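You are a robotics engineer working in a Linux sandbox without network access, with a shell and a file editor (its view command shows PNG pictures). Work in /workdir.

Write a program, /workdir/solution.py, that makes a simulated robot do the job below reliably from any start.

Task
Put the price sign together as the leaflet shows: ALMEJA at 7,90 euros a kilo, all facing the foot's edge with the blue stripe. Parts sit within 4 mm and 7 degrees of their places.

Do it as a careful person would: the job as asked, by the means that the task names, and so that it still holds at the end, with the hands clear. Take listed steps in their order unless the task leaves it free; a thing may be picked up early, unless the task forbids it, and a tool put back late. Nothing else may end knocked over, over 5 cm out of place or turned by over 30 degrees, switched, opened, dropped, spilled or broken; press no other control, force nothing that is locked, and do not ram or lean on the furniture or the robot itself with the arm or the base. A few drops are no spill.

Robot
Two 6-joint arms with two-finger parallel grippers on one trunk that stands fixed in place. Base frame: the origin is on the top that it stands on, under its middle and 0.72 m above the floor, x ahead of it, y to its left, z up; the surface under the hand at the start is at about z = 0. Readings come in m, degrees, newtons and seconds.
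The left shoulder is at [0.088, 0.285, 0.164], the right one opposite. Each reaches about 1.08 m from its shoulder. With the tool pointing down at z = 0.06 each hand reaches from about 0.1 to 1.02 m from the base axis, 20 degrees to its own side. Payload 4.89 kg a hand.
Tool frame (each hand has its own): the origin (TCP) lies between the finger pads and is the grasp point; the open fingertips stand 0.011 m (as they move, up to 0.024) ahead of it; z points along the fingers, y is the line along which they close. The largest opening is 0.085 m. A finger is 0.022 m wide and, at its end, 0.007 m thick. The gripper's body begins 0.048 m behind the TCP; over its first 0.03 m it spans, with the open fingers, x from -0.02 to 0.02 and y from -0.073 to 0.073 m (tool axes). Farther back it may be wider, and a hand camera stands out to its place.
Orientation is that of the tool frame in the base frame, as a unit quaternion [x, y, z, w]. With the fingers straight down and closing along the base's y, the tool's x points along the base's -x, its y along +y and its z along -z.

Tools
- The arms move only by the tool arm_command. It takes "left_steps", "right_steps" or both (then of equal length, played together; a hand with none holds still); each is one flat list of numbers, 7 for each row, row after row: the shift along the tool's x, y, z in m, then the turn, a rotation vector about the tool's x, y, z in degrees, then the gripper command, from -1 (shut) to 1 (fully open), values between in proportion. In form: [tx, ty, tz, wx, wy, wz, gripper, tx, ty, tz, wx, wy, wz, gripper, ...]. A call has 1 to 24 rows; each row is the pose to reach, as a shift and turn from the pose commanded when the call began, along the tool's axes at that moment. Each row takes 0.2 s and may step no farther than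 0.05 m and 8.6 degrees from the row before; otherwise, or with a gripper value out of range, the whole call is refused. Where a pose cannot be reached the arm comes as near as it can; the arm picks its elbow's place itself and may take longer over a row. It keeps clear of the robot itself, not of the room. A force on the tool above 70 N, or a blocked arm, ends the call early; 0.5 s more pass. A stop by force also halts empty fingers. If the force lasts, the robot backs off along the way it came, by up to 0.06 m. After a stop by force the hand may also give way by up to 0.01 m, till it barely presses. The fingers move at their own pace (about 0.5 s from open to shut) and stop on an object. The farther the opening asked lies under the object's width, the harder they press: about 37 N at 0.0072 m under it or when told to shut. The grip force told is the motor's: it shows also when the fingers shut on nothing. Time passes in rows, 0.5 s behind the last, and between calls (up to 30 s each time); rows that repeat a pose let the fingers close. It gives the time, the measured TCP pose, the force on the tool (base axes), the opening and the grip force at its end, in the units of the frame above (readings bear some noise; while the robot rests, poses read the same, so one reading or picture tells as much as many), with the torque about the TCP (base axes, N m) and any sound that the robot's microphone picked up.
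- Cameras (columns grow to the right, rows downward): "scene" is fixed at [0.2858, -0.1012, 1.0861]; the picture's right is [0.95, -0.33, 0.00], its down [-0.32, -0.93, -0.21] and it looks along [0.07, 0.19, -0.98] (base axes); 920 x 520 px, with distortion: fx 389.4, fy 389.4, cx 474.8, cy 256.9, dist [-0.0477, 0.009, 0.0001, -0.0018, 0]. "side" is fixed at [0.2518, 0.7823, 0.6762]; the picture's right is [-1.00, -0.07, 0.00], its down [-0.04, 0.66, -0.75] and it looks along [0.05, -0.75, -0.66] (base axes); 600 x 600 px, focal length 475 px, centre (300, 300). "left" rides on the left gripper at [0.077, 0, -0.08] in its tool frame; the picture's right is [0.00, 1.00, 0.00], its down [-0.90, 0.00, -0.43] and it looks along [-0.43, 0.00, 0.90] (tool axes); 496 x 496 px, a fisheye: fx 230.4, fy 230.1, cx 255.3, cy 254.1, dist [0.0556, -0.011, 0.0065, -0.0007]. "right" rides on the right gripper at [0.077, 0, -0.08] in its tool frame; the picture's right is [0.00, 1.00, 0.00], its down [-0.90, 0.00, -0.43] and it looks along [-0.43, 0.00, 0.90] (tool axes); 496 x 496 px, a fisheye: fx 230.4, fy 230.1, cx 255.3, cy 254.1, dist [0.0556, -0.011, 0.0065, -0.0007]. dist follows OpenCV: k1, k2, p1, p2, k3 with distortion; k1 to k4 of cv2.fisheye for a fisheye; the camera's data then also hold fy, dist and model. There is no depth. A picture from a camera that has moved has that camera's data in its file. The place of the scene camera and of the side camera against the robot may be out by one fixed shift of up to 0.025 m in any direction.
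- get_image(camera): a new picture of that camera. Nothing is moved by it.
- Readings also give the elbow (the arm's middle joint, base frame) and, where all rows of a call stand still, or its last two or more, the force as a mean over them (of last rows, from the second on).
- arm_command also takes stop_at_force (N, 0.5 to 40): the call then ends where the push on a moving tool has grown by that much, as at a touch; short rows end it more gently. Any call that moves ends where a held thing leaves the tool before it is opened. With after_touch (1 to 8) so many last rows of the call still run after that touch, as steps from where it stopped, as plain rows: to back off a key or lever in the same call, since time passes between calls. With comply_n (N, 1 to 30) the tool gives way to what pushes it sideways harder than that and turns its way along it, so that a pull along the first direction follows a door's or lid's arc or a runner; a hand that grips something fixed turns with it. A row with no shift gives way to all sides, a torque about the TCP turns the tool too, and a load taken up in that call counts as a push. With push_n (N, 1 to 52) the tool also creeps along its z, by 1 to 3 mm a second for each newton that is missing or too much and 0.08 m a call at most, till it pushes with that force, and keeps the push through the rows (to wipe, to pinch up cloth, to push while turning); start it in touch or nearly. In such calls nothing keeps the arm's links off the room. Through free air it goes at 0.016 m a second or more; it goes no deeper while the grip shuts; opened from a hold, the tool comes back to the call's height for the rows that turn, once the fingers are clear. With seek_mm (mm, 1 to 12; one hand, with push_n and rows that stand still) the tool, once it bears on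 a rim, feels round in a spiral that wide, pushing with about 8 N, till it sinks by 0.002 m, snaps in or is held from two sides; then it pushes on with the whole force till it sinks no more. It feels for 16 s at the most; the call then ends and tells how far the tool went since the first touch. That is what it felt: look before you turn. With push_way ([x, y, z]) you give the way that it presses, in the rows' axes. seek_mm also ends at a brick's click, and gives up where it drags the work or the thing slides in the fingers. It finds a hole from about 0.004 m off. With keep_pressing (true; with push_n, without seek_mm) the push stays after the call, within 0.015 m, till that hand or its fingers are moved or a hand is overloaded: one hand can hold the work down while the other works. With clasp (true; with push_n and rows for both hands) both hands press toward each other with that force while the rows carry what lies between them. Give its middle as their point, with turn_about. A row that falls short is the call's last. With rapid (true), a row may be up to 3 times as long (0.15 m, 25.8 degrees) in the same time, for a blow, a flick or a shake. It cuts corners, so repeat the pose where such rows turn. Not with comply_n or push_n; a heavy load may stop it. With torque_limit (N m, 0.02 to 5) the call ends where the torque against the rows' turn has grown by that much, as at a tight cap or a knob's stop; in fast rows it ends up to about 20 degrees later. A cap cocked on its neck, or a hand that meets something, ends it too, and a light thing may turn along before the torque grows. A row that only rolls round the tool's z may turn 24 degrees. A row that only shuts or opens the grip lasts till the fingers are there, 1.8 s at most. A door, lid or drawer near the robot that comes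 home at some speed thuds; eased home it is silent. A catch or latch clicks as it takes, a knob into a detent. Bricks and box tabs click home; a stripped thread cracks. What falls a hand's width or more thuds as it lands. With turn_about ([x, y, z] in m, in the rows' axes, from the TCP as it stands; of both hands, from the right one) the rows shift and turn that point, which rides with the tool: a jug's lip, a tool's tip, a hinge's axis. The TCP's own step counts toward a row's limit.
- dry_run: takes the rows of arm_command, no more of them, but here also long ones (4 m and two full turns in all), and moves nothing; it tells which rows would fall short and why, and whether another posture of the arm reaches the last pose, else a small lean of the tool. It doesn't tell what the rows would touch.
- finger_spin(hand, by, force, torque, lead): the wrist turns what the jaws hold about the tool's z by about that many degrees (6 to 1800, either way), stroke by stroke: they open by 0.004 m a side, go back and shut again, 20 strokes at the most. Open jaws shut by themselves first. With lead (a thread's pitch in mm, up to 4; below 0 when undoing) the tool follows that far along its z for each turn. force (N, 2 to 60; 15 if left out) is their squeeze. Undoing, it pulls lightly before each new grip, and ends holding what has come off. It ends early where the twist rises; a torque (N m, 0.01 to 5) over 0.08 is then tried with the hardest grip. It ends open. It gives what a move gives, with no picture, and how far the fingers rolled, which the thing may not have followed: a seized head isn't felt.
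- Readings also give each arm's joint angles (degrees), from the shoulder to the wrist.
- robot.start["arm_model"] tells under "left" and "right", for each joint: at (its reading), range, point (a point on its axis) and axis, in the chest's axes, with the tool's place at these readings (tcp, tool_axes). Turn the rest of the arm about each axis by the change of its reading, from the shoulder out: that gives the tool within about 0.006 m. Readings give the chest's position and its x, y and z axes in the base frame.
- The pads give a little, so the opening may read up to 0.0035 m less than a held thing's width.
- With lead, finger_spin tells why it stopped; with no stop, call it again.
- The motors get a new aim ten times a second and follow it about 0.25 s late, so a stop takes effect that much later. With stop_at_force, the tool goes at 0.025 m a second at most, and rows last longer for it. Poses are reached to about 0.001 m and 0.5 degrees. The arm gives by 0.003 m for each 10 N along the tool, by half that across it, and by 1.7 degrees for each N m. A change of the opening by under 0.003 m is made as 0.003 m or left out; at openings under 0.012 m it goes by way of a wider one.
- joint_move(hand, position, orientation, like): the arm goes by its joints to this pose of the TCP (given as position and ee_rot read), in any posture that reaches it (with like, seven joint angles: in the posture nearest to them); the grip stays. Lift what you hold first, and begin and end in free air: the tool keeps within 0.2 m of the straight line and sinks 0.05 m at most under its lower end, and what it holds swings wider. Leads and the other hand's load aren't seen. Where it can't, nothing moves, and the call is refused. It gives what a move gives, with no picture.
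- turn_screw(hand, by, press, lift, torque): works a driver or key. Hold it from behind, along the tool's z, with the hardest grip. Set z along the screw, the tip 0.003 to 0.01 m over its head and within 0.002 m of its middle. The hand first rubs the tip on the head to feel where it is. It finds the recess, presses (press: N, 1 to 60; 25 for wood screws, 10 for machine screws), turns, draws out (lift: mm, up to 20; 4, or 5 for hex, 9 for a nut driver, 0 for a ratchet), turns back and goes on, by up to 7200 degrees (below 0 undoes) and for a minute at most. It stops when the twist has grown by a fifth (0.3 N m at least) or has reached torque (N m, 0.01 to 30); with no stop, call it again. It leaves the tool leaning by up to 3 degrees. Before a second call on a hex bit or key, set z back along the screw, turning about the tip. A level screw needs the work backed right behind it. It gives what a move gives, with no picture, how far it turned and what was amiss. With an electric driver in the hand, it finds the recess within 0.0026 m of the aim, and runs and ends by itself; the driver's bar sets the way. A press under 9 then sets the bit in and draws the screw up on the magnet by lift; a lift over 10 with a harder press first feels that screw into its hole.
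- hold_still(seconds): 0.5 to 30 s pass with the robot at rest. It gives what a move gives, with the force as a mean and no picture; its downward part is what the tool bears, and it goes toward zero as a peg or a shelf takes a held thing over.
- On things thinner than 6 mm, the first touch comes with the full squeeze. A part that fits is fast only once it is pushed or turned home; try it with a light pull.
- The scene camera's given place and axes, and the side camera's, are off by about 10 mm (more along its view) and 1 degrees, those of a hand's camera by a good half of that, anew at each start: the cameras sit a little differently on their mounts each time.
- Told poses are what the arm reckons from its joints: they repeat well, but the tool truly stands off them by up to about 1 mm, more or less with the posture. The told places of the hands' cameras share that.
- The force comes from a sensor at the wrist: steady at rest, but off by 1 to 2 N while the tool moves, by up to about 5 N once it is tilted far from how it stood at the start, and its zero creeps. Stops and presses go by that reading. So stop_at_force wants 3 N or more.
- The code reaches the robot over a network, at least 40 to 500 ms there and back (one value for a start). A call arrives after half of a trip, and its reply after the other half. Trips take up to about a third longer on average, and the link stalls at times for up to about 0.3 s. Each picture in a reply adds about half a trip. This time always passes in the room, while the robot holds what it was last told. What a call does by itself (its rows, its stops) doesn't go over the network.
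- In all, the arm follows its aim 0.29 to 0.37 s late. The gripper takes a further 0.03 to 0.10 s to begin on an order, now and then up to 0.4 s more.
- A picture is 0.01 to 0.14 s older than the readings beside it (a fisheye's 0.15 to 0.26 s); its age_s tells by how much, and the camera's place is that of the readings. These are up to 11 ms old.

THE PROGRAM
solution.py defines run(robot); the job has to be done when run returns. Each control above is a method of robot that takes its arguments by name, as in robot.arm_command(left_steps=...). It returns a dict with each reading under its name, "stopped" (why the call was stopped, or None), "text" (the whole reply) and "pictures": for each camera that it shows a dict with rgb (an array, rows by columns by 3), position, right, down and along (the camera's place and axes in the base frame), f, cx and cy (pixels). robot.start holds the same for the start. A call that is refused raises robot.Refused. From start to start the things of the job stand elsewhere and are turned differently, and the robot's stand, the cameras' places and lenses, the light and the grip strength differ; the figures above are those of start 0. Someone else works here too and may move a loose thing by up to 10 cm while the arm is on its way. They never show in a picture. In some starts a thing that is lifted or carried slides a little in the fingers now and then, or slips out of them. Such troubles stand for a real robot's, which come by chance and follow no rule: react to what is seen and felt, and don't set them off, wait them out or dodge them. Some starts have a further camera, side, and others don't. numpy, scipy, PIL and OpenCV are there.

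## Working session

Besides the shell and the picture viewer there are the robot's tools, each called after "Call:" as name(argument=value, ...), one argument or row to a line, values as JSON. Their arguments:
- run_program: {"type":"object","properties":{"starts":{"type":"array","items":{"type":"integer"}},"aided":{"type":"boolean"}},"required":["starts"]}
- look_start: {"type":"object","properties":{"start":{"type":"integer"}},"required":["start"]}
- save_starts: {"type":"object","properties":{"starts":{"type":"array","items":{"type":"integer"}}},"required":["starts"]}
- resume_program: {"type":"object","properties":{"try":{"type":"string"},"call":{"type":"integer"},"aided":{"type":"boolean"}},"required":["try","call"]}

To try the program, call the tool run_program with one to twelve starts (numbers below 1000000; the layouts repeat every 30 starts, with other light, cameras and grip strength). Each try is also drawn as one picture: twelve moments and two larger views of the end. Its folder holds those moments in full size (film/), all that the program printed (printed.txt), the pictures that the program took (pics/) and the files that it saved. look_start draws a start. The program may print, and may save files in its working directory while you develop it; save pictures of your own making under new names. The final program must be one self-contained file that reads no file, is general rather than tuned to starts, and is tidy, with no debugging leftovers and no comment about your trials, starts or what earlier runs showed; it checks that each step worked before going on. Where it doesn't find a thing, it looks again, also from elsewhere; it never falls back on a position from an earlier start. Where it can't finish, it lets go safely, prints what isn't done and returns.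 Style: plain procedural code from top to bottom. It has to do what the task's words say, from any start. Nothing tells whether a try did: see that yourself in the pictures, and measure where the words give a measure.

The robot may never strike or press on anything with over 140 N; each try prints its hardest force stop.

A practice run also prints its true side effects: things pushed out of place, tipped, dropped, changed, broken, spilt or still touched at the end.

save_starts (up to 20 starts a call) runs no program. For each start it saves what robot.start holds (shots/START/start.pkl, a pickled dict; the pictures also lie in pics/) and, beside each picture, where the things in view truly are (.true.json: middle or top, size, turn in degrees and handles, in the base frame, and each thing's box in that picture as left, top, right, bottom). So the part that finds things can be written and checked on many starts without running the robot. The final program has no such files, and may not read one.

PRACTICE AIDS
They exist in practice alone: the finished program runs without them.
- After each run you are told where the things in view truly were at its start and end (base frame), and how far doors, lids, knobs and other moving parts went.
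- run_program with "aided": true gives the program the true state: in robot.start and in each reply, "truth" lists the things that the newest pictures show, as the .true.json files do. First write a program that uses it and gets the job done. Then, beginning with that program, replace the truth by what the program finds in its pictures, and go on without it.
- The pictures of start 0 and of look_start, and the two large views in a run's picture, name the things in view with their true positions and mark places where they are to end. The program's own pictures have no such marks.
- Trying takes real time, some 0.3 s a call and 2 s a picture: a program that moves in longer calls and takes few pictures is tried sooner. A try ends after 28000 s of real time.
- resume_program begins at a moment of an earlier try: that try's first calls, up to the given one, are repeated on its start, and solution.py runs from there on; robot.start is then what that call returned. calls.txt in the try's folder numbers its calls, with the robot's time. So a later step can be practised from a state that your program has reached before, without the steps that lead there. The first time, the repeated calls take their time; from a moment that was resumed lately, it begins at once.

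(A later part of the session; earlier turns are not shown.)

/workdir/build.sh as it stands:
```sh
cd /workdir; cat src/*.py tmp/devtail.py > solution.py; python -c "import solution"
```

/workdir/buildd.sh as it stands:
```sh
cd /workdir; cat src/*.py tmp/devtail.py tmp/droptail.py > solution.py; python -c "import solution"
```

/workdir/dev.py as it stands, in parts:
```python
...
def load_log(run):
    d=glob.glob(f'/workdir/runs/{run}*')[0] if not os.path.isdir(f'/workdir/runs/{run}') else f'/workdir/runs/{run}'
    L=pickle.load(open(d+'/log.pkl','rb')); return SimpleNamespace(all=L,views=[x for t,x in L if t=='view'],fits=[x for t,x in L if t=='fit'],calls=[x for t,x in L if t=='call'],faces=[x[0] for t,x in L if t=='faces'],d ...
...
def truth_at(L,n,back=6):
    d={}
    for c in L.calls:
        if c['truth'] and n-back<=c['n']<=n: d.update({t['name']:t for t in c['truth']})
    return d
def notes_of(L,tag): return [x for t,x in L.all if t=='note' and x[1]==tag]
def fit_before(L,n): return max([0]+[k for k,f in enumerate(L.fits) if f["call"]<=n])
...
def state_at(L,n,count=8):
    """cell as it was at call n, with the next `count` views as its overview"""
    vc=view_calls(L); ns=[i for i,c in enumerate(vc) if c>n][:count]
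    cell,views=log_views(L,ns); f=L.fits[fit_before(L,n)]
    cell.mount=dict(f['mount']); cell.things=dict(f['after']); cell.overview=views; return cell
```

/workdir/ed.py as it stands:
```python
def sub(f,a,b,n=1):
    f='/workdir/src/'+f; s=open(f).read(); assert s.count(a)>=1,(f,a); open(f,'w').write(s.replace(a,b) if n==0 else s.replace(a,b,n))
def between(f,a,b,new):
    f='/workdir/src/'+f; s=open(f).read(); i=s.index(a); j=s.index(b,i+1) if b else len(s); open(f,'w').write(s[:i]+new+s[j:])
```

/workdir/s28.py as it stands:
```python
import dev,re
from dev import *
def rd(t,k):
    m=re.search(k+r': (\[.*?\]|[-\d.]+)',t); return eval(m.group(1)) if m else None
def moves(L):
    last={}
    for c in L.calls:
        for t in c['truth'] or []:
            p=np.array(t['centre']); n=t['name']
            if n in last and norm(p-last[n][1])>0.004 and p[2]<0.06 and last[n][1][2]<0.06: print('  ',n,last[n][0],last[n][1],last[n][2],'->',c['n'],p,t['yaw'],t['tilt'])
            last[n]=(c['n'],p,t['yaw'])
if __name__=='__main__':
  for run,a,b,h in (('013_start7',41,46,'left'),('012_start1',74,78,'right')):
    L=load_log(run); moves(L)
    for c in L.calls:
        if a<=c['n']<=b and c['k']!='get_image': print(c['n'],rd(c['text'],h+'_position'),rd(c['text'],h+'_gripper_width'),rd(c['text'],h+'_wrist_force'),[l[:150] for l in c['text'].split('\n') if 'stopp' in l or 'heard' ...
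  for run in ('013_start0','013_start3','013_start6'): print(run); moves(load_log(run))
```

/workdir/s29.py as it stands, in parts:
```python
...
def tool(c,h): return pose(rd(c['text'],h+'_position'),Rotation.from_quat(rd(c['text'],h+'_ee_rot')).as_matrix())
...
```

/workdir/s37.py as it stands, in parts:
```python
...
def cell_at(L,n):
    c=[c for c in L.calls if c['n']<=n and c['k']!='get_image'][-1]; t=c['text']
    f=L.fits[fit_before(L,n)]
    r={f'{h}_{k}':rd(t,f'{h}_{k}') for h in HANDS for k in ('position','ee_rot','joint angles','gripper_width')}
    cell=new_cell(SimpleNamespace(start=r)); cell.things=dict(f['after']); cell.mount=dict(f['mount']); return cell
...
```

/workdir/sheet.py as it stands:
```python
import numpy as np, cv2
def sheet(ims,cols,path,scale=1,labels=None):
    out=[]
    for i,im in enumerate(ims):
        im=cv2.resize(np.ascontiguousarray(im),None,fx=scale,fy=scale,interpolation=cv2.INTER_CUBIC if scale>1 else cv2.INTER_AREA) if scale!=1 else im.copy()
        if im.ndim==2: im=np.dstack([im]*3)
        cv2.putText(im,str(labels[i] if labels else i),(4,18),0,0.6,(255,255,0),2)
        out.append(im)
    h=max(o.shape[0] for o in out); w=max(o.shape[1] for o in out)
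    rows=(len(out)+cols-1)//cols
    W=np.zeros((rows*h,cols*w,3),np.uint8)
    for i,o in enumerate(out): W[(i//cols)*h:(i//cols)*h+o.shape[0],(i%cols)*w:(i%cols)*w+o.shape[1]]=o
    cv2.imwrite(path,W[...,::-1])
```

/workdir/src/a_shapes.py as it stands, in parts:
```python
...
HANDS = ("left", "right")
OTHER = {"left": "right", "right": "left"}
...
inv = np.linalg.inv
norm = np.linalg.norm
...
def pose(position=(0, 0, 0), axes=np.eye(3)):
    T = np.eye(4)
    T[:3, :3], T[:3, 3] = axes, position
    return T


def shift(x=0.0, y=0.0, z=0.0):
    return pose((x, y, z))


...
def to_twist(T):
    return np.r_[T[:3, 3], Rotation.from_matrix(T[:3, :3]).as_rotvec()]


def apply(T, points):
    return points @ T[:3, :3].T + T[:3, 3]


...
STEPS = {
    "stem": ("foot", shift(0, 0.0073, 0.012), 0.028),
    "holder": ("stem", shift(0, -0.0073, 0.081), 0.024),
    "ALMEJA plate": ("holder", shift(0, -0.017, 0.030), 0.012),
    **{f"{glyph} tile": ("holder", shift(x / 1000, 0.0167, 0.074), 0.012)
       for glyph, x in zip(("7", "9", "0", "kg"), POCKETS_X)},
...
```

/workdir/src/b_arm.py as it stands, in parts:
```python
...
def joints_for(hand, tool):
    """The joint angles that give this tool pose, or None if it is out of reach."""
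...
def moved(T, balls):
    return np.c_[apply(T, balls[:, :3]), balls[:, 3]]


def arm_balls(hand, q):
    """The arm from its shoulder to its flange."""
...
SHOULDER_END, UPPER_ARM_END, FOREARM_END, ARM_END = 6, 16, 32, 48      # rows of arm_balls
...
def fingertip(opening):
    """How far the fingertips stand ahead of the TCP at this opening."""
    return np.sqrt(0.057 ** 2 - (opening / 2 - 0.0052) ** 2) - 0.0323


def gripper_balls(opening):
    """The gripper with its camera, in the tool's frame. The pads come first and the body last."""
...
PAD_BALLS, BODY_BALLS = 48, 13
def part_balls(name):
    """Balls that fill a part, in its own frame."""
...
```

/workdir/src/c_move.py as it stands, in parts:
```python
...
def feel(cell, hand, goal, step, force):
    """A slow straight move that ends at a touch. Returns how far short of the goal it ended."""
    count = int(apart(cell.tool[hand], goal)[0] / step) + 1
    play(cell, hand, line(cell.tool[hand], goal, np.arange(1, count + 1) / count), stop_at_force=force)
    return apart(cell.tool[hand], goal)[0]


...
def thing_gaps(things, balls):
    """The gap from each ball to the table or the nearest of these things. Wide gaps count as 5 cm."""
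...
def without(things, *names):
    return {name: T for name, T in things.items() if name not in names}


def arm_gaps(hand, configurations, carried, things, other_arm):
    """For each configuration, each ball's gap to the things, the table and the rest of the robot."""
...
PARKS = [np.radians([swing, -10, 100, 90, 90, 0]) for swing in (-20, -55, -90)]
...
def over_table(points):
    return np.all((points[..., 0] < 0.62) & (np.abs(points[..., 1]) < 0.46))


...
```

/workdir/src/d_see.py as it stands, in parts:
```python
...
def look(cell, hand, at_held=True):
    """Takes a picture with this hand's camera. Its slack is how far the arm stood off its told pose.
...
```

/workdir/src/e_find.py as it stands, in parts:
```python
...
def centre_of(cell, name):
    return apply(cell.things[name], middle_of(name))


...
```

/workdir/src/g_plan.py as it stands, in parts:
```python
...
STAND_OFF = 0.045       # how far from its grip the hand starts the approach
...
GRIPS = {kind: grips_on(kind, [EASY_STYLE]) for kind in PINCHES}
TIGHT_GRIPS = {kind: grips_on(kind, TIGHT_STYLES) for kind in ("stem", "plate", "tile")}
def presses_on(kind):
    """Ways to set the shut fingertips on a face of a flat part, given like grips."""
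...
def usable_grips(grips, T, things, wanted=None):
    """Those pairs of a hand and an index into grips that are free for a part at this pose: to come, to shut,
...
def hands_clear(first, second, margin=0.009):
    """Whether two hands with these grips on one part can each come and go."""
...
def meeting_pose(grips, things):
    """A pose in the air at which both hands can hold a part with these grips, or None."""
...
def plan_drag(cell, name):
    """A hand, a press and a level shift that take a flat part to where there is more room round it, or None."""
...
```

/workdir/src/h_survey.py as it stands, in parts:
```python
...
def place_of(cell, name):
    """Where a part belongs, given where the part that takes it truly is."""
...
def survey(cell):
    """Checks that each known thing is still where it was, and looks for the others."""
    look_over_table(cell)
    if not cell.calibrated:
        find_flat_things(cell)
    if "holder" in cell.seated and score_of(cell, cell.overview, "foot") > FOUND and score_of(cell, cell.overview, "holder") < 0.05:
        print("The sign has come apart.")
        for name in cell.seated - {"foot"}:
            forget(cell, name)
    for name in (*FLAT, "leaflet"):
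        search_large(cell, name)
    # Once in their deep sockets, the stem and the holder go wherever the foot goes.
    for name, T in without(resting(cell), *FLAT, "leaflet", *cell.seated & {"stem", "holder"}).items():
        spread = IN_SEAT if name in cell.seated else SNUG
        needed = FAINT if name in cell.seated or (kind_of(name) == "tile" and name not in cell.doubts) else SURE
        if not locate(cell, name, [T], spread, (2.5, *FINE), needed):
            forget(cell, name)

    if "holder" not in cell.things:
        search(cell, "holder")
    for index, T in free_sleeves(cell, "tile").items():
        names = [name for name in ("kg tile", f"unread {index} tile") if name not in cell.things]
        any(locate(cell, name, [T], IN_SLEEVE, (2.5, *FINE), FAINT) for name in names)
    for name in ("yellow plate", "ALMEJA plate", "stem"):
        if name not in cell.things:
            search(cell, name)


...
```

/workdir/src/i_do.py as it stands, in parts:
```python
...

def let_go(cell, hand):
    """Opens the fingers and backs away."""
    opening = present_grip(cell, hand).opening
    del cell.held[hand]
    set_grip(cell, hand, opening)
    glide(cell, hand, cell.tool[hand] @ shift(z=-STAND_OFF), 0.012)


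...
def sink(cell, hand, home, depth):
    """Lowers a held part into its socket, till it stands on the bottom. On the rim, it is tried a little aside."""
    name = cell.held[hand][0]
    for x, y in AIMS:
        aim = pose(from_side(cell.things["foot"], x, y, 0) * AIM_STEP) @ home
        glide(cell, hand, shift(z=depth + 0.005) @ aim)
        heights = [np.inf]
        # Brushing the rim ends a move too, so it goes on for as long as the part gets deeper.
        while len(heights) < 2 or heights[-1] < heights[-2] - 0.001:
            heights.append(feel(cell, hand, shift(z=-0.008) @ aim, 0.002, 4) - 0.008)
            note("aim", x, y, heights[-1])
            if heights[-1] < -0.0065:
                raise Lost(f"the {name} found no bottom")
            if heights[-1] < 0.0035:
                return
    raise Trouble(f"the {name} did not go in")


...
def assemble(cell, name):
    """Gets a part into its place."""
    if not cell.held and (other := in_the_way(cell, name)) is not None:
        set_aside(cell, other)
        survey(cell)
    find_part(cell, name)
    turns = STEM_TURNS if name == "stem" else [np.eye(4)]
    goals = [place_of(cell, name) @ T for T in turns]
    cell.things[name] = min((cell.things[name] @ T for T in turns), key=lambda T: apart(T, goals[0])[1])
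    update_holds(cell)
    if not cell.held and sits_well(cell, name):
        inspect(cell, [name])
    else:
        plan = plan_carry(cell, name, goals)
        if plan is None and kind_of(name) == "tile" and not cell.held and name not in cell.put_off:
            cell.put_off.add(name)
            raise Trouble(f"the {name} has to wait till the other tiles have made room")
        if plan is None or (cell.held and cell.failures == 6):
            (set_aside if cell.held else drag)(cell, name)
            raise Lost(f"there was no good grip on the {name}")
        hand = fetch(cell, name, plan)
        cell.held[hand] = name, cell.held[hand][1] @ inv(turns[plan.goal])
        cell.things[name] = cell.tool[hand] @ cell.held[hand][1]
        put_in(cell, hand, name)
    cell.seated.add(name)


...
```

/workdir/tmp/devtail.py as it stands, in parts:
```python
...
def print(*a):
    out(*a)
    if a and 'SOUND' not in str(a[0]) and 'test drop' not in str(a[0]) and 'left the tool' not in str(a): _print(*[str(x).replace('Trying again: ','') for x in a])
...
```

View /workdir/tmp/s.png

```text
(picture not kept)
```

```bash
cd /workdir; export OMP_NUM_THREADS=1; cat > t4.py <<'E'
from s37 import *
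L=load_log('020_start19')
for c in L.calls:
    if (58<c['n']<64 or 70<c['n']<82 or 105<c['n']<112 or 152<c['n']<158) and c['k']!='get_image':
        t=c['text']; print(c['n'],c['kw'].get('stop_at_force',''),rd(t,'left_position'),rd(t,'left_wrist_force'),rd(t,'left_ft_torque'),[l[:22] for l in t.split('\n') if 'heard' in l or 'stopp' in l])
cell=cell_at(L,61); print(cell.tool['left'].round(3)); print(np.degrees(cell.joints['left']).round())
f=L.fits[fit_before(L,61)]; cell.held=f['held']
g=arm_gaps('left',[cell.joints['left']],gripper_balls(0.024),without(cell.things,'stem'),np.array([[5,5,5,0.1]]))[0]; print(np.argsort(g)[:6],np.sort(g)[:6].round(3))
print(truth_at(L,98,3).get('sign stem'),truth_at(L,152,3).get('sign stem'),truth_at(L,159,3).get('sign stem'),truth_at(L,159,3).get('sign foot'))
for c in L.calls:
    if c['n']==60: print(c['text'][-420:])
E
python t4.py
```

```text
59  [0.2957, 0.0458, 0.1027] [3.1, -0.5, 5.7] [-0.86, 0.02, 0.43] []
60 4 [0.296, 0.0461, 0.0829] [2.7, -0.6, 5.3] [-0.86, -0.02, 0.33] ['stopped in row 12 (lef']
61 4 [0.2962, 0.046, 0.0821] [2.9, -0.7, 5.7] [-0.83, 0.04, 0.25] ['stopped in row 3 (left']
62  [0.2957, 0.045, 0.1025] [3.4, -0.4, 5.0] [-0.77, 0.03, 0.44] []
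63 4 [0.296, 0.0452, 0.0958] [3.1, -0.1, 5.2] [-0.81, 0.03, 0.42] ['stopped in row 6 (left']
71  [0.2966, 0.0467, 0.1027] [3.1, -0.1, 5.3] [-0.82, 0.02, 0.42] []
72 4 [0.2963, 0.0464, 0.0957] [3.1, -0.3, 5.6] [-0.86, 0.01, 0.42] ['stopped in row 6 (left']
73 4 [0.2965, 0.0464, 0.0882] [2.2, -1.2, 5.6] [-0.85, 0.08, 0.46] ['stopped in row 7 (left']
74 4 [0.2966, 0.0463, 0.0861] [2.1, -0.5, 5.4] [-0.92, 0.07, 0.45] ['stopped in row 4 (left']
75 4 [0.2965, 0.0462, 0.0831] [1.4, -0.8, 5.2] [-0.87, 0.04, 0.33] ['stopped in row 4 (left']
76 4 [0.2968, 0.0465, 0.0818] [2.6, -0.8, 5.2] [-0.86, 0.04, 0.42] ['stopped in row 3 (left']
77 4 [0.2965, 0.0462, 0.0815] [1.6, -0.7, 5.4] [-0.92, 0.09, 0.41] ['stopped in row 3 (left']
78  [0.2959, 0.0454, 0.1025] [3.0, -0.6, 5.2] [-0.79, 0.02, 0.39] []
79 4 [0.2959, 0.0458, 0.091] [3.7, -0.3, 5.1] [-0.8, 0.02, 0.42] ['stopped in row 8 (left']
80 4 [0.2957, 0.0457, 0.0896] [3.2, -0.5, 5.8] [-0.88, 0.01, 0.41] ['stopped in row 3 (left']
81 4 [0.2955, 0.0459, 0.0891] [3.6, -0.1, 5.5] [-0.85, 0.01, 0.43] ['stopped in row 3 (left']
106  [0.297, 0.0473, 0.1047] [3.1, -0.1, 5.6] [-0.85, 0.01, 0.41] []
107 4 [0.2968, 0.0466, 0.0955] [3.0, -1.3, 5.1] [-0.87, 0.03, 0.43] ['stopped in row 7 (left']
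108 4 [0.2967, 0.0465, 0.0955] [3.3, -0.4, 5.4] [-0.92, 0.03, 0.45] ['stopped in row 3 (left']
109  [0.2967, 0.0466, 0.1044] [3.5, -0.1, 4.9] [-0.78, 0.04, 0.47] []
110 4 [0.2965, 0.0466, 0.0917] [3.2, -0.5, 5.4] [-0.81, 0.02, 0.41] ['stopped in row 9 (left']
111 4 [0.2964, 0.0462, 0.0853] [3.1, -0.3, 5.7] [-0.85, 0.01, 0.4] ['stopped in row 6 (left']
153  [0.2957, 0.0465, 0.103] [3.3, -0.3, 5.9] [-0.9, 0.01, 0.44] []
154 4 [0.2965, 0.046, 0.0954] [3.0, -0.1, 5.8] [-0.88, 0.0, 0.4] ['stopped in row 6 (left']
155 4 [0.2964, 0.0464, 0.0719] [3.0, -0.9, 8.0] [-0.91, -0.02, 0.39] ['stopped in row 14 (lef']
156  [0.2964, 0.0464, 0.0719] [2.6, -0.4, 6.7] [-0.87, -0.02, 0.33] []
157  [0.3019, 0.0037, 0.0835] [3.4, -0.3, 6.7] [-0.87, 0.02, 0.44] []
[[-0.044  0.989 -0.144  0.296]
 [ 0.252  0.151  0.956  0.046]
 [ 0.967  0.006 -0.256  0.082]
 [ 0.     0.     0.     1.   ]]
[ 54.  45.  80.  52. 116.  -7.]
[72 48 73 49 74 50] [0.025 0.026 0.027 0.027 0.03  0.03 ]
{'name': 'sign stem', 'centre': [0.293, 0.07, 0.132], 'size': [0.024, 0.012, 0.105], 'yaw': -172.0, 'tilt': 0, 'foot_top_z': [0.079, 0.184]} {'name': 'sign stem', 'centre': [0.293, 0.07, 0.099], 'size': [0.024, 0.012, 0.105], 'yaw': -172.0, 'tilt': 0, 'foot_top_z': [0.046, 0.151]} {'name': 'sign stem', 'centre': [0.293, 0.07, 0.065], 'size': [0.024, 0.012, 0.105], 'yaw': -172.0, 'tilt': 0, 'foot_top_z': [0.012, 0.117]} {'name': 'sign foot', 'centre': [0.292, 0.077, 0.02], 'size': [0.17, 0.115, 0.04], 'yaw': -172.0, 'tilt': 0, 'foot_top_z': [0.0, 0.04]}
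 angles: [50.6, -19.9, 0.0, 145.6, 155.1, 90.1, 0.7]
right_elbow: [-0.037, -0.527, 0.5639]
left joints allow a turn about the tool's z of: [160.0, -180.0]
chest position: [-0.0001, -0.0, 0.1639]
chest axes: [[1.0, 0.0, 0.0], [0.0, 1.0, 0.0], [0.0, 0.0, 1.0]]
stopped in row 12 (left hand): the force on the tool changed by as much as was asked; the commanded pose now lies on the row's line, as far along as the tool got
```

```bash
cd /workdir; export OMP_NUM_THREADS=1; cat > e1.py <<'E'
from ed import *
sub('i_do.py','''        # Brushing the rim ends a move too, so it goes on for as long as the part gets deeper.
        while len(heights) < 2 or heights[-1] < heights[-2] - 0.001:
            heights.append(feel(cell, hand, shift(z=-0.008) @ aim, 0.002, 4) - 0.008)
''','''        # Rubbing ends a move too, so it goes on for as long as the part gets deeper, and more firmly once past the rim.
        while len(heights) < 2 or heights[-1] < heights[-2] - 0.001:
            heights.append(feel(cell, hand, shift(z=-0.008) @ aim, 0.002, 9 if heights[-1] < depth - 0.005 else 4) - 0.008)
''')
sub('i_do.py','''    let_go(cell, hand)
    views = [look(cell, watcher), look(cell, hand)]
''','''    let_go(cell, hand)
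    cell.things[name] = place_of(cell, name)
    views = [look(cell, watcher), look(cell, hand)]
''')
sub('i_do.py','if plan is None or (cell.held and cell.failures == 6):','if plan is None or cell.failures == 6:')
sub('h_survey.py','for name in ("yellow plate", "ALMEJA plate", "stem"):','for name in ("yellow plate", "ALMEJA plate", "stem", *cell.put_off):')
E
python e1.py; sh buildd.sh; cp -r src bak/src_020
```

```text
(no output)
```

Call:
run_program(
  starts=[11,4,0,19],
  aided=true,
)

```text
start 11: the program ran to its end; ended at 1681 s after 608 calls; force stops 0; side effects: none; picture: runs/021_start11/film.png
truly, at the start (base frame, m): sign foot middle [0.395, -0.057, 0.02], turned -51.0 degrees; sign stem middle [0.218, -0.138, 0.006], turned -90.0 degrees; tile holder middle [0.33, -0.359, 0.034], turned -103.0 degrees; clam name plate middle [0.468, -0.282, 0.019], turned -88.0 degrees; seven tile middle [0.243, 0.119, 0.044], turned -85.0 degrees; nine tile middle [0.328, 0.127, 0.044], turned -85.0 degrees; zero tile middle [0.151, 0.185, 0.044], turned -85.0 degrees; kilo tile middle [0.236, 0.192, 0.044], turned -85.0 degrees; leaflet middle [0.611, -0.032, 0.133], turned -90.0 degrees; mussel name plate middle [0.421, -0.27, 0.018], turned -88.0 degrees; two tile middle [0.321, 0.2, 0.044], turned -85.0 degrees; plate block middle [0.389, -0.293, 0.02], turned -88.0 degrees; tile block middle [0.24, 0.156, 0.011], turned -85.0 degrees
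truly, at the end (base frame, m): sign foot middle [0.395, -0.057, 0.02], turned -51.0 degrees; sign stem middle [0.401, -0.052, 0.065], turned -51.0 degrees; tile holder middle [0.396, -0.056, 0.136], turned -51.0 degrees; clam name plate middle [0.382, -0.067, 0.146], turned -51.0 degrees; seven tile middle [0.366, 0.006, 0.199], turned -51.0 degrees; nine tile middle [0.395, -0.029, 0.199], turned -51.0 degrees; zero tile middle [0.423, -0.063, 0.199], turned -51.0 degrees; kilo tile middle [0.451, -0.098, 0.199], turned -51.0 degrees; mussel name plate middle [0.424, -0.269, 0.018], turned -92.0 degrees; plate block middle [0.39, -0.293, 0.02], turned -88.0 degrees; two tile middle [0.317, 0.2, 0.044], turned -85.0 degrees
there was no good grip on the ALMEJA plate.
the right hand did not get the ALMEJA plate.
the kg tile has to wait till the other tiles have made room.
there was no good grip on the kg tile.
the ALMEJA plate does not sit well.
The sign is put together.
cpu 257 pics 169 calls 608

start 4: the program ran to its end; ended at 1921 s after 661 calls; force stops 0; side effects: none; picture: runs/021_start4/film.png
truly, at the start (base frame, m): sign foot middle [0.301, -0.032, 0.02], turned -167.0 degrees; sign stem middle [0.326, -0.159, 0.006], turned -79.0 degrees; tile holder middle [0.202, -0.247, 0.053], turned -44.0 degrees; clam name plate middle [0.388, -0.316, 0.033], turned -85.0 degrees; seven tile middle [0.382, 0.134, 0.044], turned -89.0 degrees; nine tile middle [0.467, 0.135, 0.044], turned -89.0 degrees; zero tile middle [0.296, 0.207, 0.044], turned -89.0 degrees; kilo tile middle [0.381, 0.208, 0.044], turned -89.0 degrees; leaflet middle [0.605, 0.003, 0.133], turned -90.0 degrees; two tile middle [0.466, 0.209, 0.044],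 turned -89.0 degrees; mussel name plate middle [0.304, -0.324, 0.033], turned -85.0 degrees; plate block middle [0.294, -0.325, 0.02], turned -85.0 degrees; tile block middle [0.381, 0.171, 0.011], turned -89.0 degrees
truly, at the end (base frame, m): sign foot middle [0.301, -0.032, 0.02], turned -167.0 degrees; sign stem middle [0.303, -0.039, 0.065], turned 13.0 degrees; tile holder middle [0.301, -0.032, 0.136], turned -167.0 degrees; clam name plate middle [0.297, -0.016, 0.146], turned -167.0 degrees; seven tile middle [0.37, -0.033, 0.199], turned -167.0 degrees; nine tile middle [0.327, -0.043, 0.199], turned -167.0 degrees; zero tile middle [0.284, -0.054, 0.199], turned -167.0 degrees; kilo tile middle [0.24, -0.064, 0.199], turned -167.0 degrees; two tile middle [0.464, 0.212, 0.044], turned -88.0 degrees; mussel name plate middle [0.302, -0.324, 0.033], turned -85.0 degrees; plate block middle [0.292, -0.325, 0.02], turned -85.0 degrees; tile block middle [0.381, 0.172, 0.011], turned -88.0 degrees
the left hand did not get the 7 tile.
the left hand did not get the 7 tile.
the left hand did not get the 7 tile.
the 9 tile has to wait till the other tiles have made room.
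the 0 tile is not to be seen.
there was no good grip on the 9 tile.
there was no good grip on the 9 tile.
The sign is put together.
cpu 316 pics 194 calls 661

start 0: the program ran to its end; ended at 1927 s after 646 calls; force stops 1, the hardest at 70 N; side effects: none; picture: runs/021_start0/film.png
truly, at the start (base frame, m): sign foot middle [0.311, 0.051, 0.02], turned -175.0 degrees; sign stem middle [0.246, -0.069, 0.006], turned -124.0 degrees; tile holder middle [0.208, -0.255, 0.039], turned -61.0 degrees; clam name plate middle [0.432, -0.229, 0.033], turned -91.0 degrees; seven tile middle [0.307, 0.22, 0.044], turned -63.0 degrees; nine tile middle [0.383, 0.258, 0.044], turned -63.0 degrees; zero tile middle [0.198, 0.248, 0.044], turned -63.0 degrees; kilo tile middle [0.274, 0.286, 0.044], turned -63.0 degrees; leaflet middle [0.575, 0.195, 0.133], turned -102.0 degrees; two tile middle [0.35, 0.324, 0.044], turned -63.0 degrees; mussel name plate middle [0.347, -0.227, 0.033], turned -91.0 degrees; plate block middle [0.337, -0.227, 0.02], turned -91.0 degrees; tile block middle [0.29, 0.253, 0.011], turned -63.0 degrees
truly, at the end (base frame, m): sign foot middle [0.311, 0.051, 0.02], turned -175.0 degrees; sign stem middle [0.312, 0.043, 0.065], turned -175.0 degrees; tile holder middle [0.311, 0.05, 0.136], turned -175.0 degrees; clam name plate middle [0.31, 0.067, 0.146], turned -175.0 degrees; seven tile middle [0.38, 0.039, 0.199], turned -175.0 degrees; nine tile middle [0.336, 0.035, 0.199], turned -176.0 degrees; zero tile middle [0.315, 0.42, 0.003], turned -179.0 degrees; kilo tile middle [0.246, 0.028, 0.199], turned -175.0 degrees; two tile middle [0.35, 0.325, 0.044], turned -63.0 degrees; leaflet middle [0.575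, 0.195, 0.133], turned -102.0 degrees; mussel name plate middle [0.347, -0.227, 0.033], turned -91.0 degrees; plate block middle [0.337, -0.227, 0.02], turned -91.0 degrees; tile block middle [0.291, 0.253, 0.011], turned -63.0 degrees
the 7 tile is the other way up.
the 9 tile has to wait till the other tiles have made room.
the 0 tile has to wait till the other tiles have made room.
there was no good grip on the 9 tile.
#458 STOP stopped in row 15 (left hand): the force on the tool passed its limit 
there was no good grip on the 0 tile.
there was no good grip on the 0 tile.
there was no good grip on the 0 tile.
there was no good grip on the 0 tile.
there was no good grip on the 0 tile.
there was no good grip on the 0 tile.
there was no good grip on the 0 tile.
== SKIP 0 tile
The sign is put together.
cpu 237 pics 186 calls 646

start 19: the program ran to its end; ended at 1863 s after 610 calls; force stops 0; side effects: none; picture: runs/021_start19/film.png
truly, at the start (base frame, m): sign foot middle [0.292, 0.077, 0.02], turned -172.0 degrees; sign stem middle [0.284, -0.064, 0.006], turned -118.0 degrees; tile holder middle [0.196, -0.158, 0.033], turned -47.0 degrees; clam name plate middle [0.367, -0.285, 0.033], turned -95.0 degrees; seven tile middle [0.314, 0.209, 0.044], turned -84.0 degrees; nine tile middle [0.399, 0.218, 0.044], turned -84.0 degrees; zero tile middle [0.222, 0.273, 0.044], turned -84.0 degrees; kilo tile middle [0.306, 0.282, 0.044], turned -84.0 degrees; leaflet middle [0.589, -0.006, 0.133], turned -94.0 degrees; two tile middle [0.391, 0.292, 0.044], turned -84.0 degrees
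truly, at the end (base frame, m): sign foot middle [0.292, 0.077, 0.02], turned -172.0 degrees; sign stem middle [0.293, 0.07, 0.065], turned -172.0 degrees; tile holder middle [0.292, 0.077, 0.136], turned -172.0 degrees; clam name plate middle [0.289, 0.094, 0.146], turned -172.0 degrees; seven tile middle [0.361, 0.07, 0.199], turned -172.0 degrees; nine tile middle [0.317, 0.063, 0.199], turned -172.0 degrees; zero tile middle [0.272, 0.058, 0.199], turned -172.0 degrees; kilo tile middle [0.228, 0.052, 0.199], turned -172.0 degrees; two tile middle [0.391, 0.292, 0.044], turned -84.0 degrees; mussel name plate middle [0.282, -0.277, 0.033], turned -95.0 degrees; tile block middle [0.311, 0.246, 0.011], turned -84.0 degrees; plate block middle [0.272, -0.276, 0.02], turned -95.0 degrees
the print of the ALMEJA plate is not to be seen.
the 7 tile has to wait till the other tiles have made room.
the 0 tile has to wait till the other tiles have made room.
the kg tile slipped out of the left hand.
there was no good grip on the 0 tile.
there was no good grip on the 0 tile.
The sign is put together.
cpu 240 pics 163 calls 610
```

```bash
cd /workdir; sh build.sh; export OMP_NUM_THREADS=1; sed -n '/TEST DROP 9/,$p' runs/021_start0/notes.txt | grep -v "^#[0-9]* \(aim\|held\|high\|low\|TROUBLE$\)" | grep -v "^Trying again: th\(ere\|e . tile has\)" | cut -c1-150 | head -50; grep -B6 "does not sit" runs/021_start11/notes.txt | cut -c1-170;  cat > t4.py <<'E'
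from s37 import *
L=load_log('021_start0')
for c in L.calls:
    if 454<c['n']<461 and c['k']!='get_image':
        t=c['text']; print(c['n'],c['kw'],rd(t,'left_position'),rd(t,'left_wrist_force'),[l[:220] for l in t.split('\n') if 'heard' in l or 'stopp' in l])
for n,tag,a in notes_of(L,'drag'): print(n,a[0],[(k[:4],v['centre'],v['tilt']) for k,v in truth_at(L,n,25).items() if k in('nine tile','zero tile')])
E
python t4.py
```

```text
== TEST DROP 9 tile
Trying again: test drop 9 tile.
#269 print 9 tile 7.368 foot:0.56 leaflet:0.70 ALMEJA plate:0.74 settle:0.62/0.63/0 wayup:0.65/0.40 9 tile:0.65/0.65
#269 plan 0 tile left w6 at[ 0  0 44] lean14 -> w6 at[ 0  0 44] lean15
#276 closed 0 tile 0.0006641 0.0059 0.006 0 tile:0.52/0.52 ~tile block:0.67/0.63
#280 SOUND heard: thud
== TEST DROP 0 tile
Trying again: test drop 0 tile.
#307 print 0 tile 6.821 foot:0.61 leaflet:0.68 ALMEJA plate:0.75 settle:0.62/0.61/0 wayup:0.62/0.46 0 tile:0.61/0.62
#307 plan kg tile left w6 at[ 0  0 18] lean15 -> w6 at[ 0  0 18] lean15
#316 closed kg tile 0.000657 0.0059 0.006 kg tile:0.58/0.60 ~tile block:0.75/0.74
#320 SOUND heard: thud
== TEST DROP kg tile
Trying again: test drop kg tile.
#344 print kg tile 26.06 foot:0.58 leaflet:0.65 ALMEJA plate:0.77 wayup:0.63/0.45 kg tile:0.66/0.62
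#344 plan kg tile left w6 at[ 0  0 18] lean14 => w6 at[ 0  0 44] lean15
#353 closed kg tile 0.0005056 0.0059 0.006 wayup:0.70/0.40 kg tile:0.71/0.67 ~tile block:0.74/0.74
#364 closed kg tile 0.0006434 0.0059 0.006 wayup:0.73/0.51 kg tile:0.76/0.70
#384 done kg tile [-0.2, -0.7, -0.3, 0.2, 0.1, 0.4] holder:0.62/0.53 wayup:0.80/0.54 kg tile:0.80/0.80
#384 drag 9 tile left [ 0.02  -0.004  0.   ] 25 settle:0.67/0.65/1
#409 plan 9 tile left w41 at[ 0 -1 38] lean0 => w6 at[ 0  0 44] lean0
#416 floor 0.00195 foot:0.59 leaflet:0.67 ALMEJA plate:0.74 settle:0.63/0.64/1 settle:0.62/0.63/1 wayup:0.63/0.43 9 tile:0.64/0.61 ~tile block:0.62/0.
#418 closed 9 tile 0.0002801 0.0413 0.041
#429 closed 9 tile 0.0001919 0.0059 0.006 wayup:0.63/0.38 9 tile:0.64/0.60
#453 done 9 tile [-1.2, 0.9, -1.1, 0.4, 0.2, 0.2] holder:0.68/0.65 wayup:0.62/0.53 9 tile:0.66/0.60
#453 drag 0 tile left [0.113 0.04  0.   ] 45 settle:0.59/0.60/2
#458 STOP stopped in row 15 (left hand): the force on the tool passed its limit 
#484 print 0 tile 5.706 foot:0.56 leaflet:0.66 ALMEJA plate:0.70 settle:0.57/0.57/0 wayup:0.59/0.38 0 tile:0.59/0.58
#484 drag 0 tile left [0.06  0.002 0.   ] 25.09
#514 drag 0 tile left [0.062 0.065 0.   ] 25 foot:0.57 leaflet:0.75 ALMEJA plate:0.72 settle:0.59/0.60/1
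#540 drag 0 tile left [-0.017  0.01   0.   ] 25 foot:0.56 leaflet:0.75 ALMEJA plate:0.80 settle:0.67/0.66/1
#565 drag 0 tile left [-0.014 -0.014 -0.   ] 25 foot:0.59 leaflet:0.73 ALMEJA plate:0.72 settle:0.60/0.60/1
#590 drag 0 tile left [0.014 0.014 0.   ] 25 foot:0.53 leaflet:0.62 ALMEJA plate:0.69 settle:0.62/0.62/1
#615 drag 0 tile left [ 0.017 -0.01  -0.   ] 25 foot:0.56 leaflet:0.59 ALMEJA plate:0.73 settle:0.61/0.62/1
== SKIP 0 tile
#645 final holder [0.1, 0.9, 0.9, 0.5, -0.1, 0.0] foot:0.59 leaflet:0.82 ALMEJA plate:0.80 holder:0.68/0.70 holder:0.68/0.68
#645 print ALMEJA plate 37.95 ALMEJA plate:0.90/0.88
#645 final ALMEJA plate [0.1, -0.6, 0.4, 0.4, 0.1, 0.1]
#645 print 7 tile 45.59 7 tile:0.59/0.48
#645 final 7 tile [-0.0, 0.1, -0.4, -0.4, 0.0, -0.1]
#645 print 9 tile 47.62 9 tile:0.50/0.42
#645 figure 9 0.8856 0 0.7562
#645 final 9 tile [-0.6, 0.2, -0.4, -0.3, 0.1, -1.0]
#645 print kg tile 36.99 kg tile:0.79/0.77
#645 final kg tile [-0.1, 0.2, -0.5, -0.2, 0.2, 1.2]
The sign is put together.
cpu 237 pics 186 calls 646
#569 aim 0 0 -0.0008873
#573 done kg tile [-0.7, 1.6, -1.0, 1.1, -0.4, 0.8] holder:0.53/0.49 wayup:0.49/0.47 kg tile:0.59/0.58
#580 final holder [-0.3, 0.3, 2.4, -0.1, 0.2, -0.1] holder:0.71/0.68 holder:0.71/0.68
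#580 print ALMEJA plate 33.15 ALMEJA plate:0.54/0.38
#580 final ALMEJA plate [0.1, -8.6, 0.8, -9.4, 0.1, 0.2]
#580 TROUBLE
Trying again: the ALMEJA plate does not sit well.
455 {} [0.1603, 0.2977, 0.0714] [2.9, 2.1, 0.4] []
456 {} [0.1584, 0.2982, 0.0634] [2.8, 3.0, 0.4] []
457 {'stop_at_force': 3} [0.1566, 0.3301, 0.0307] [3.3, 2.0, -0.2] ["stopped in row 18 (left hand): the force on the tool changed by as much as was asked; the commanded pose now lies on the row's line, as far along as the tool got"]
458 {'push_n': 4, 'push_way': [-0.7051556170101645, -0.0047505035153525554, 0.7090366623210431]} [0.2061, 0.3475, 0.0307] [2.5, 2.4, 0.8] ['stopped in row 15 (left hand): the force on the tool passed its limit at 70 N (the readings are from after the stop); the commanded pose is now the measured one']
459 {} [0.2091, 0.3153, 0.0627] [2.6, 2.3, -0.5] []
460 {} [0.4494, 0.3801, 0.304] [1.7, 1.8, 0.6] []
384 9 tile [('nine', [0.302, 0.43, 0.003], 90), ('zero', [0.155, 0.34, 0.003], 90)]
453 0 tile [('nine', [0.336, 0.035, 0.199], 0), ('zero', [0.155, 0.34, 0.003], 90)]
484 0 tile [('nine', [0.336, 0.035, 0.199], 0), ('zero', [0.2, 0.361, 0.003], 90)]
514 0 tile [('nine', [0.336, 0.035, 0.199], 0), ('zero', [0.26, 0.363, 0.003], 90)]
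540 0 tile [('nine', [0.336, 0.035, 0.199], 0), ('zero', [0.315, 0.419, 0.003], 90)]
565 0 tile [('nine', [0.336, 0.035, 0.199], 0), ('zero', [0.298, 0.429, 0.003], 90)]
590 0 tile [('nine', [0.336, 0.035, 0.199], 0), ('zero', [0.284, 0.415, 0.003], 90)]
615 0 tile [('nine', [0.336, 0.035, 0.199], 0), ('zero', [0.298, 0.43, 0.003], 90)]
```

```bash
cd /workdir; export OMP_NUM_THREADS=1; cat > t4.py <<'E'
from s37 import *
import dev; dev.note=lambda *a:None
L=load_log('021_start11')
o=[]
for f in L.fits:
    if 'ALMEJA plate' in f['leeways'] and f['call']>280 and 'holder' in f['after']:
        t=to_twist(inv(f['after']['holder']@STEPS['ALMEJA plate'][1])@f['after']['ALMEJA plate']); o.append(f"{f['call']}:{t[1]*1000:.1f}/{np.degrees(t[3]):.1f}")
print(*o)
L=load_log('021_start0')
cell=state_at(L,570); cell.things={k:v for k,v in cell.things.items()}; cell.seated={'foot',*STEPS}-{'0 tile'}
name='0 tile'; T=cell.things[name]; t=truth_at(L,590,25)['zero tile']; T[:2,3]+=np.array(t['centre'][:2])-centre_of(cell,name)[:2]; print(T.round(2),t)
things=without(cell.things,name); grips=GRIPS['tile']+TIGHT_GRIPS['tile']
S=usable_grips(grips,T,things); E=usable_grips(GRIPS['tile'],place_of(cell,name),things)
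d=lambda g:(round(g.width*1000),*np.round(apply(g.pose,np.array([0,0,fingertip(g.width)]))*1000).astype(int).tolist(),*g.pose[:3,2].round(1).tolist())
print(len(S),len(E),[sum(k[0]==h for k in S) for h in HANDS],[sum(k[0]==h for k in E) for h in HANDS])
print([(k[0][0],d(grips[k[1]])) for k in sorted(S,key=S.get)[:8]])
print([(k[0][0],d(grips[k[1]])) for k in sorted(E,key=E.get) if k[0]=='right'][:10])
P=[(a,b) for a in S for b in E if a[0]!=b[0]]; C=[p for p in sorted(P,key=lambda p:S[p[0]]+E[p[1]]) if hands_clear(grips[p[0][1]],grips[p[1][1]])]
print(len(P),len(C)); print([meeting_pose({a[0]:grips[a[1]],b[0]:grips[b[1]]},things) is not None for a,b in C[:12]])
E
python t4.py
```

```text
312:-4.8/-5.4 318:-5.1/-6.0 324:-5.1/-5.5 373:-6.6/-7.6 380:-5.4/-7.0 386:-5.6/-6.7 455:-6.1/-6.4 462:-7.2/-7.9 468:-7.0/-8.2 560:-6.2/-7.4 567:-7.6/-9.3 573:-7.3/-9.2 580:-8.1/-9.4 580:-8.6/-9.4 603:-1.6/-0.2 607:-0.9/0.2 607:-1.0/0.4
[[ 1.   -0.01 -0.03  0.28]
 [ 0.03 -0.01  1.    0.38]
 [-0.01 -1.   -0.01  0.  ]
 [ 0.    0.    0.    1.  ]] {'name': 'zero tile', 'centre': [0.284, 0.415, 0.003], 'size': [0.041, 0.006, 0.065], 'yaw': -179.0, 'tilt': 90, 'foot_top_z': [0.0, 0.006]}
0 36 [0, 0] [18, 18]
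[]
[('r', (6, 0, 0, 44, 0.0, 0.0, -1.0)), ('r', (6, 0, 0, 44, 0.0, 0.0, -1.0)), ('r', (6, 0, 0, 18, 0.0, 0.0, -1.0)), ('r', (6, 0, 0, 18, 0.0, 0.0, -1.0)), ('r', (6, 0, 0, 44, 0.3, 0.0, -1.0)), ('r', (6, 0, 0, 44, 0.3, 0.0, -1.0)), ('r', (6, 0, 0, 44, -0.3, 0.0, -1.0)), ('r', (6, 0, 0, 44, -0.3, 0.0, -1.0)), ('r', (6, 0, 0, 52, 0.0, 0.0, -1.0)), ('r', (6, 0, 0, 52, 0.0, 0.0, -1.0))]
0 0
[]
```

```bash
cd /workdir; export OMP_NUM_THREADS=1; cat >> t4.py <<'E'
print(centre_of(cell,name).round(4),{k:centre_of(cell,k).round(2).tolist() for k in things if norm(centre_of(cell,k)-centre_of(cell,name))<0.35})
for g in GRIPS['tile']:
    tool=T@g.pose
    if tool[2,2]<-0.99 and g.width>0.04:
        way=[tool@shift(z=-b) for b in (0,0.012,0.026,STAND_OFF)]
        balls=np.array([moved(s,gripper_balls(g.opening)) for s in way]+[moved(tool,gripper_balls(g.width))])
        gg={k:thing_gaps({k:v},balls+[0,0,0,0])[:,PAD_BALLS:].min() for k,v in things.items()}; k=min(gg,key=gg.get)
        js={h:joints_for(h,tool) for h in HANDS}
        ar={h:(lambda G:(G.min().round(3),int(G.argmin())))(arm_gaps(h,[q],gripper_balls(g.opening)[-BODY_BALLS:],things,arm_balls(OTHER[h],PARKS[-1])[:UPPER_ARM_END])) for h,q in js.items() if q is not None}
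        if g.pose[0,0]+g.pose[2,0]>0: print(d(g),k,gg[k].round(4),thing_gaps({},balls).min(1).round(4)[[0,-1]],ar,{h:None if q is None else np.degrees(q).round() for h,q in js.items()}['left'])
E
python t4.py | tail -14
```

```text
 [-0.01 -1.   -0.01  0.  ]
 [ 0.    0.    0.    1.  ]] {'name': 'zero tile', 'centre': [0.284, 0.415, 0.003], 'size': [0.041, 0.006, 0.065], 'yaw': -179.0, 'tilt': 90, 'foot_top_z': [0.0, 0.006]}
0 36 [0, 0] [18, 18]
[]
[('r', (6, 0, 0, 44, 0.0, 0.0, -1.0)), ('r', (6, 0, 0, 44, 0.0, 0.0, -1.0)), ('r', (6, 0, 0, 18, 0.0, 0.0, -1.0)), ('r', (6, 0, 0, 18, 0.0, 0.0, -1.0)), ('r', (6, 0, 0, 44, 0.3, 0.0, -1.0)), ('r', (6, 0, 0, 44, 0.3, 0.0, -1.0)), ('r', (6, 0, 0, 44, -0.3, 0.0, -1.0)), ('r', (6, 0, 0, 44, -0.3, 0.0, -1.0)), ('r', (6, 0, 0, 52, 0.0, 0.0, -1.0)), ('r', (6, 0, 0, 52, 0.0, 0.0, -1.0))]
0 0
[]
[0.284 0.415 0.003] {'tile block': [0.29, 0.25, 0.01], '4 tile': [0.23, 0.18, 0.04], '2 tile': [0.35, 0.32, 0.04]}
(41, 0, 1, 22, 0.0, 1.0, 0.0) foot 0.0071 [0.003  0.0011] {'right': (np.float64(-0.058), 47)} None
(41, 0, 1, 38, 0.0, 1.0, 0.0) foot 0.0069 [0.0029 0.0009] {'right': (np.float64(-0.06), 47)} None
(41, 0, 1, 54, 0.0, 1.0, 0.0) foot 0.0068 [0.0028 0.0008] {'right': (np.float64(-0.058), 47)} None
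(65, -9, 1, 32, 0.0, 1.0, 0.0) foot 0.007 [0.0047 0.001 ] {'right': (np.float64(-0.07), 47)} None
(65, 0, 1, 32, 0.0, 1.0, 0.0) foot 0.0069 [0.0046 0.0009] {'right': (np.float64(-0.061), 47)} None
(65, 9, 1, 32, 0.0, 1.0, 0.0) foot 0.0068 [0.0045 0.0008] {'right': (np.float64(-0.055), 57)} None
```

```bash
cd /workdir; export OMP_NUM_THREADS=1; cat > t5.py <<'E'
from s37 import *
import dev; dev.note=lambda *a:None
L=load_log('021_start0')
cell=state_at(L,570); cell.seated={'foot',*STEPS}-{'0 tile'}
name='0 tile'; T=cell.things[name]; t=truth_at(L,590,25)['zero tile']; T[:2,3]+=np.array(t['centre'][:2])-centre_of(cell,name)[:2]
things=without(cell.things,name); presses=list(presses_on('tile')); S=usable_grips(presses,T,things); print(len(presses),[sum(k[0]==h for k in S) for h in HANDS])
for dx in (0,0.02,0.04,0.06,0.09,0.12,0.16):
    way=np.array([dx,0,0]); free=dict(S)
    for fr in (1,.5,.25,.75): free=usable_grips(presses,pose(fr*way)@T,things,free)
    print(dx,len(free),len(usable_grips(GRIPS['tile'],pose(way)@T,things)),over_table(moved(T,part_balls(name))[:,:3]+way),thing_gaps(things,moved(T,part_balls(name))+np.linspace(0,[*way,0],13)[:,None]).min().round(4))
cell.failures=3
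t0=time.time(); p=plan_drag(cell,name); print(p[0],p[2].round(3),time.time()-t0)
print({k:centre_of(cell,k).round(2).tolist() for k in ('leaflet','2 tile')})
E
python t5.py
```

```text
432 [56, 0]
0 56 0 True -0.0004
0.02 53 0 True -0.0004
0.04 53 6 True -0.0004
0.06 53 6 True -0.0004
0.09 50 13 True -0.0004
0.12 48 15 True -0.0004
0.16 42 12 True -0.0004
left [0.038 0.011 0.   ] 6.7482380867004395
{'leaflet': [0.56, 0.2, 0.14], '2 tile': [0.35, 0.32, 0.04]}
```

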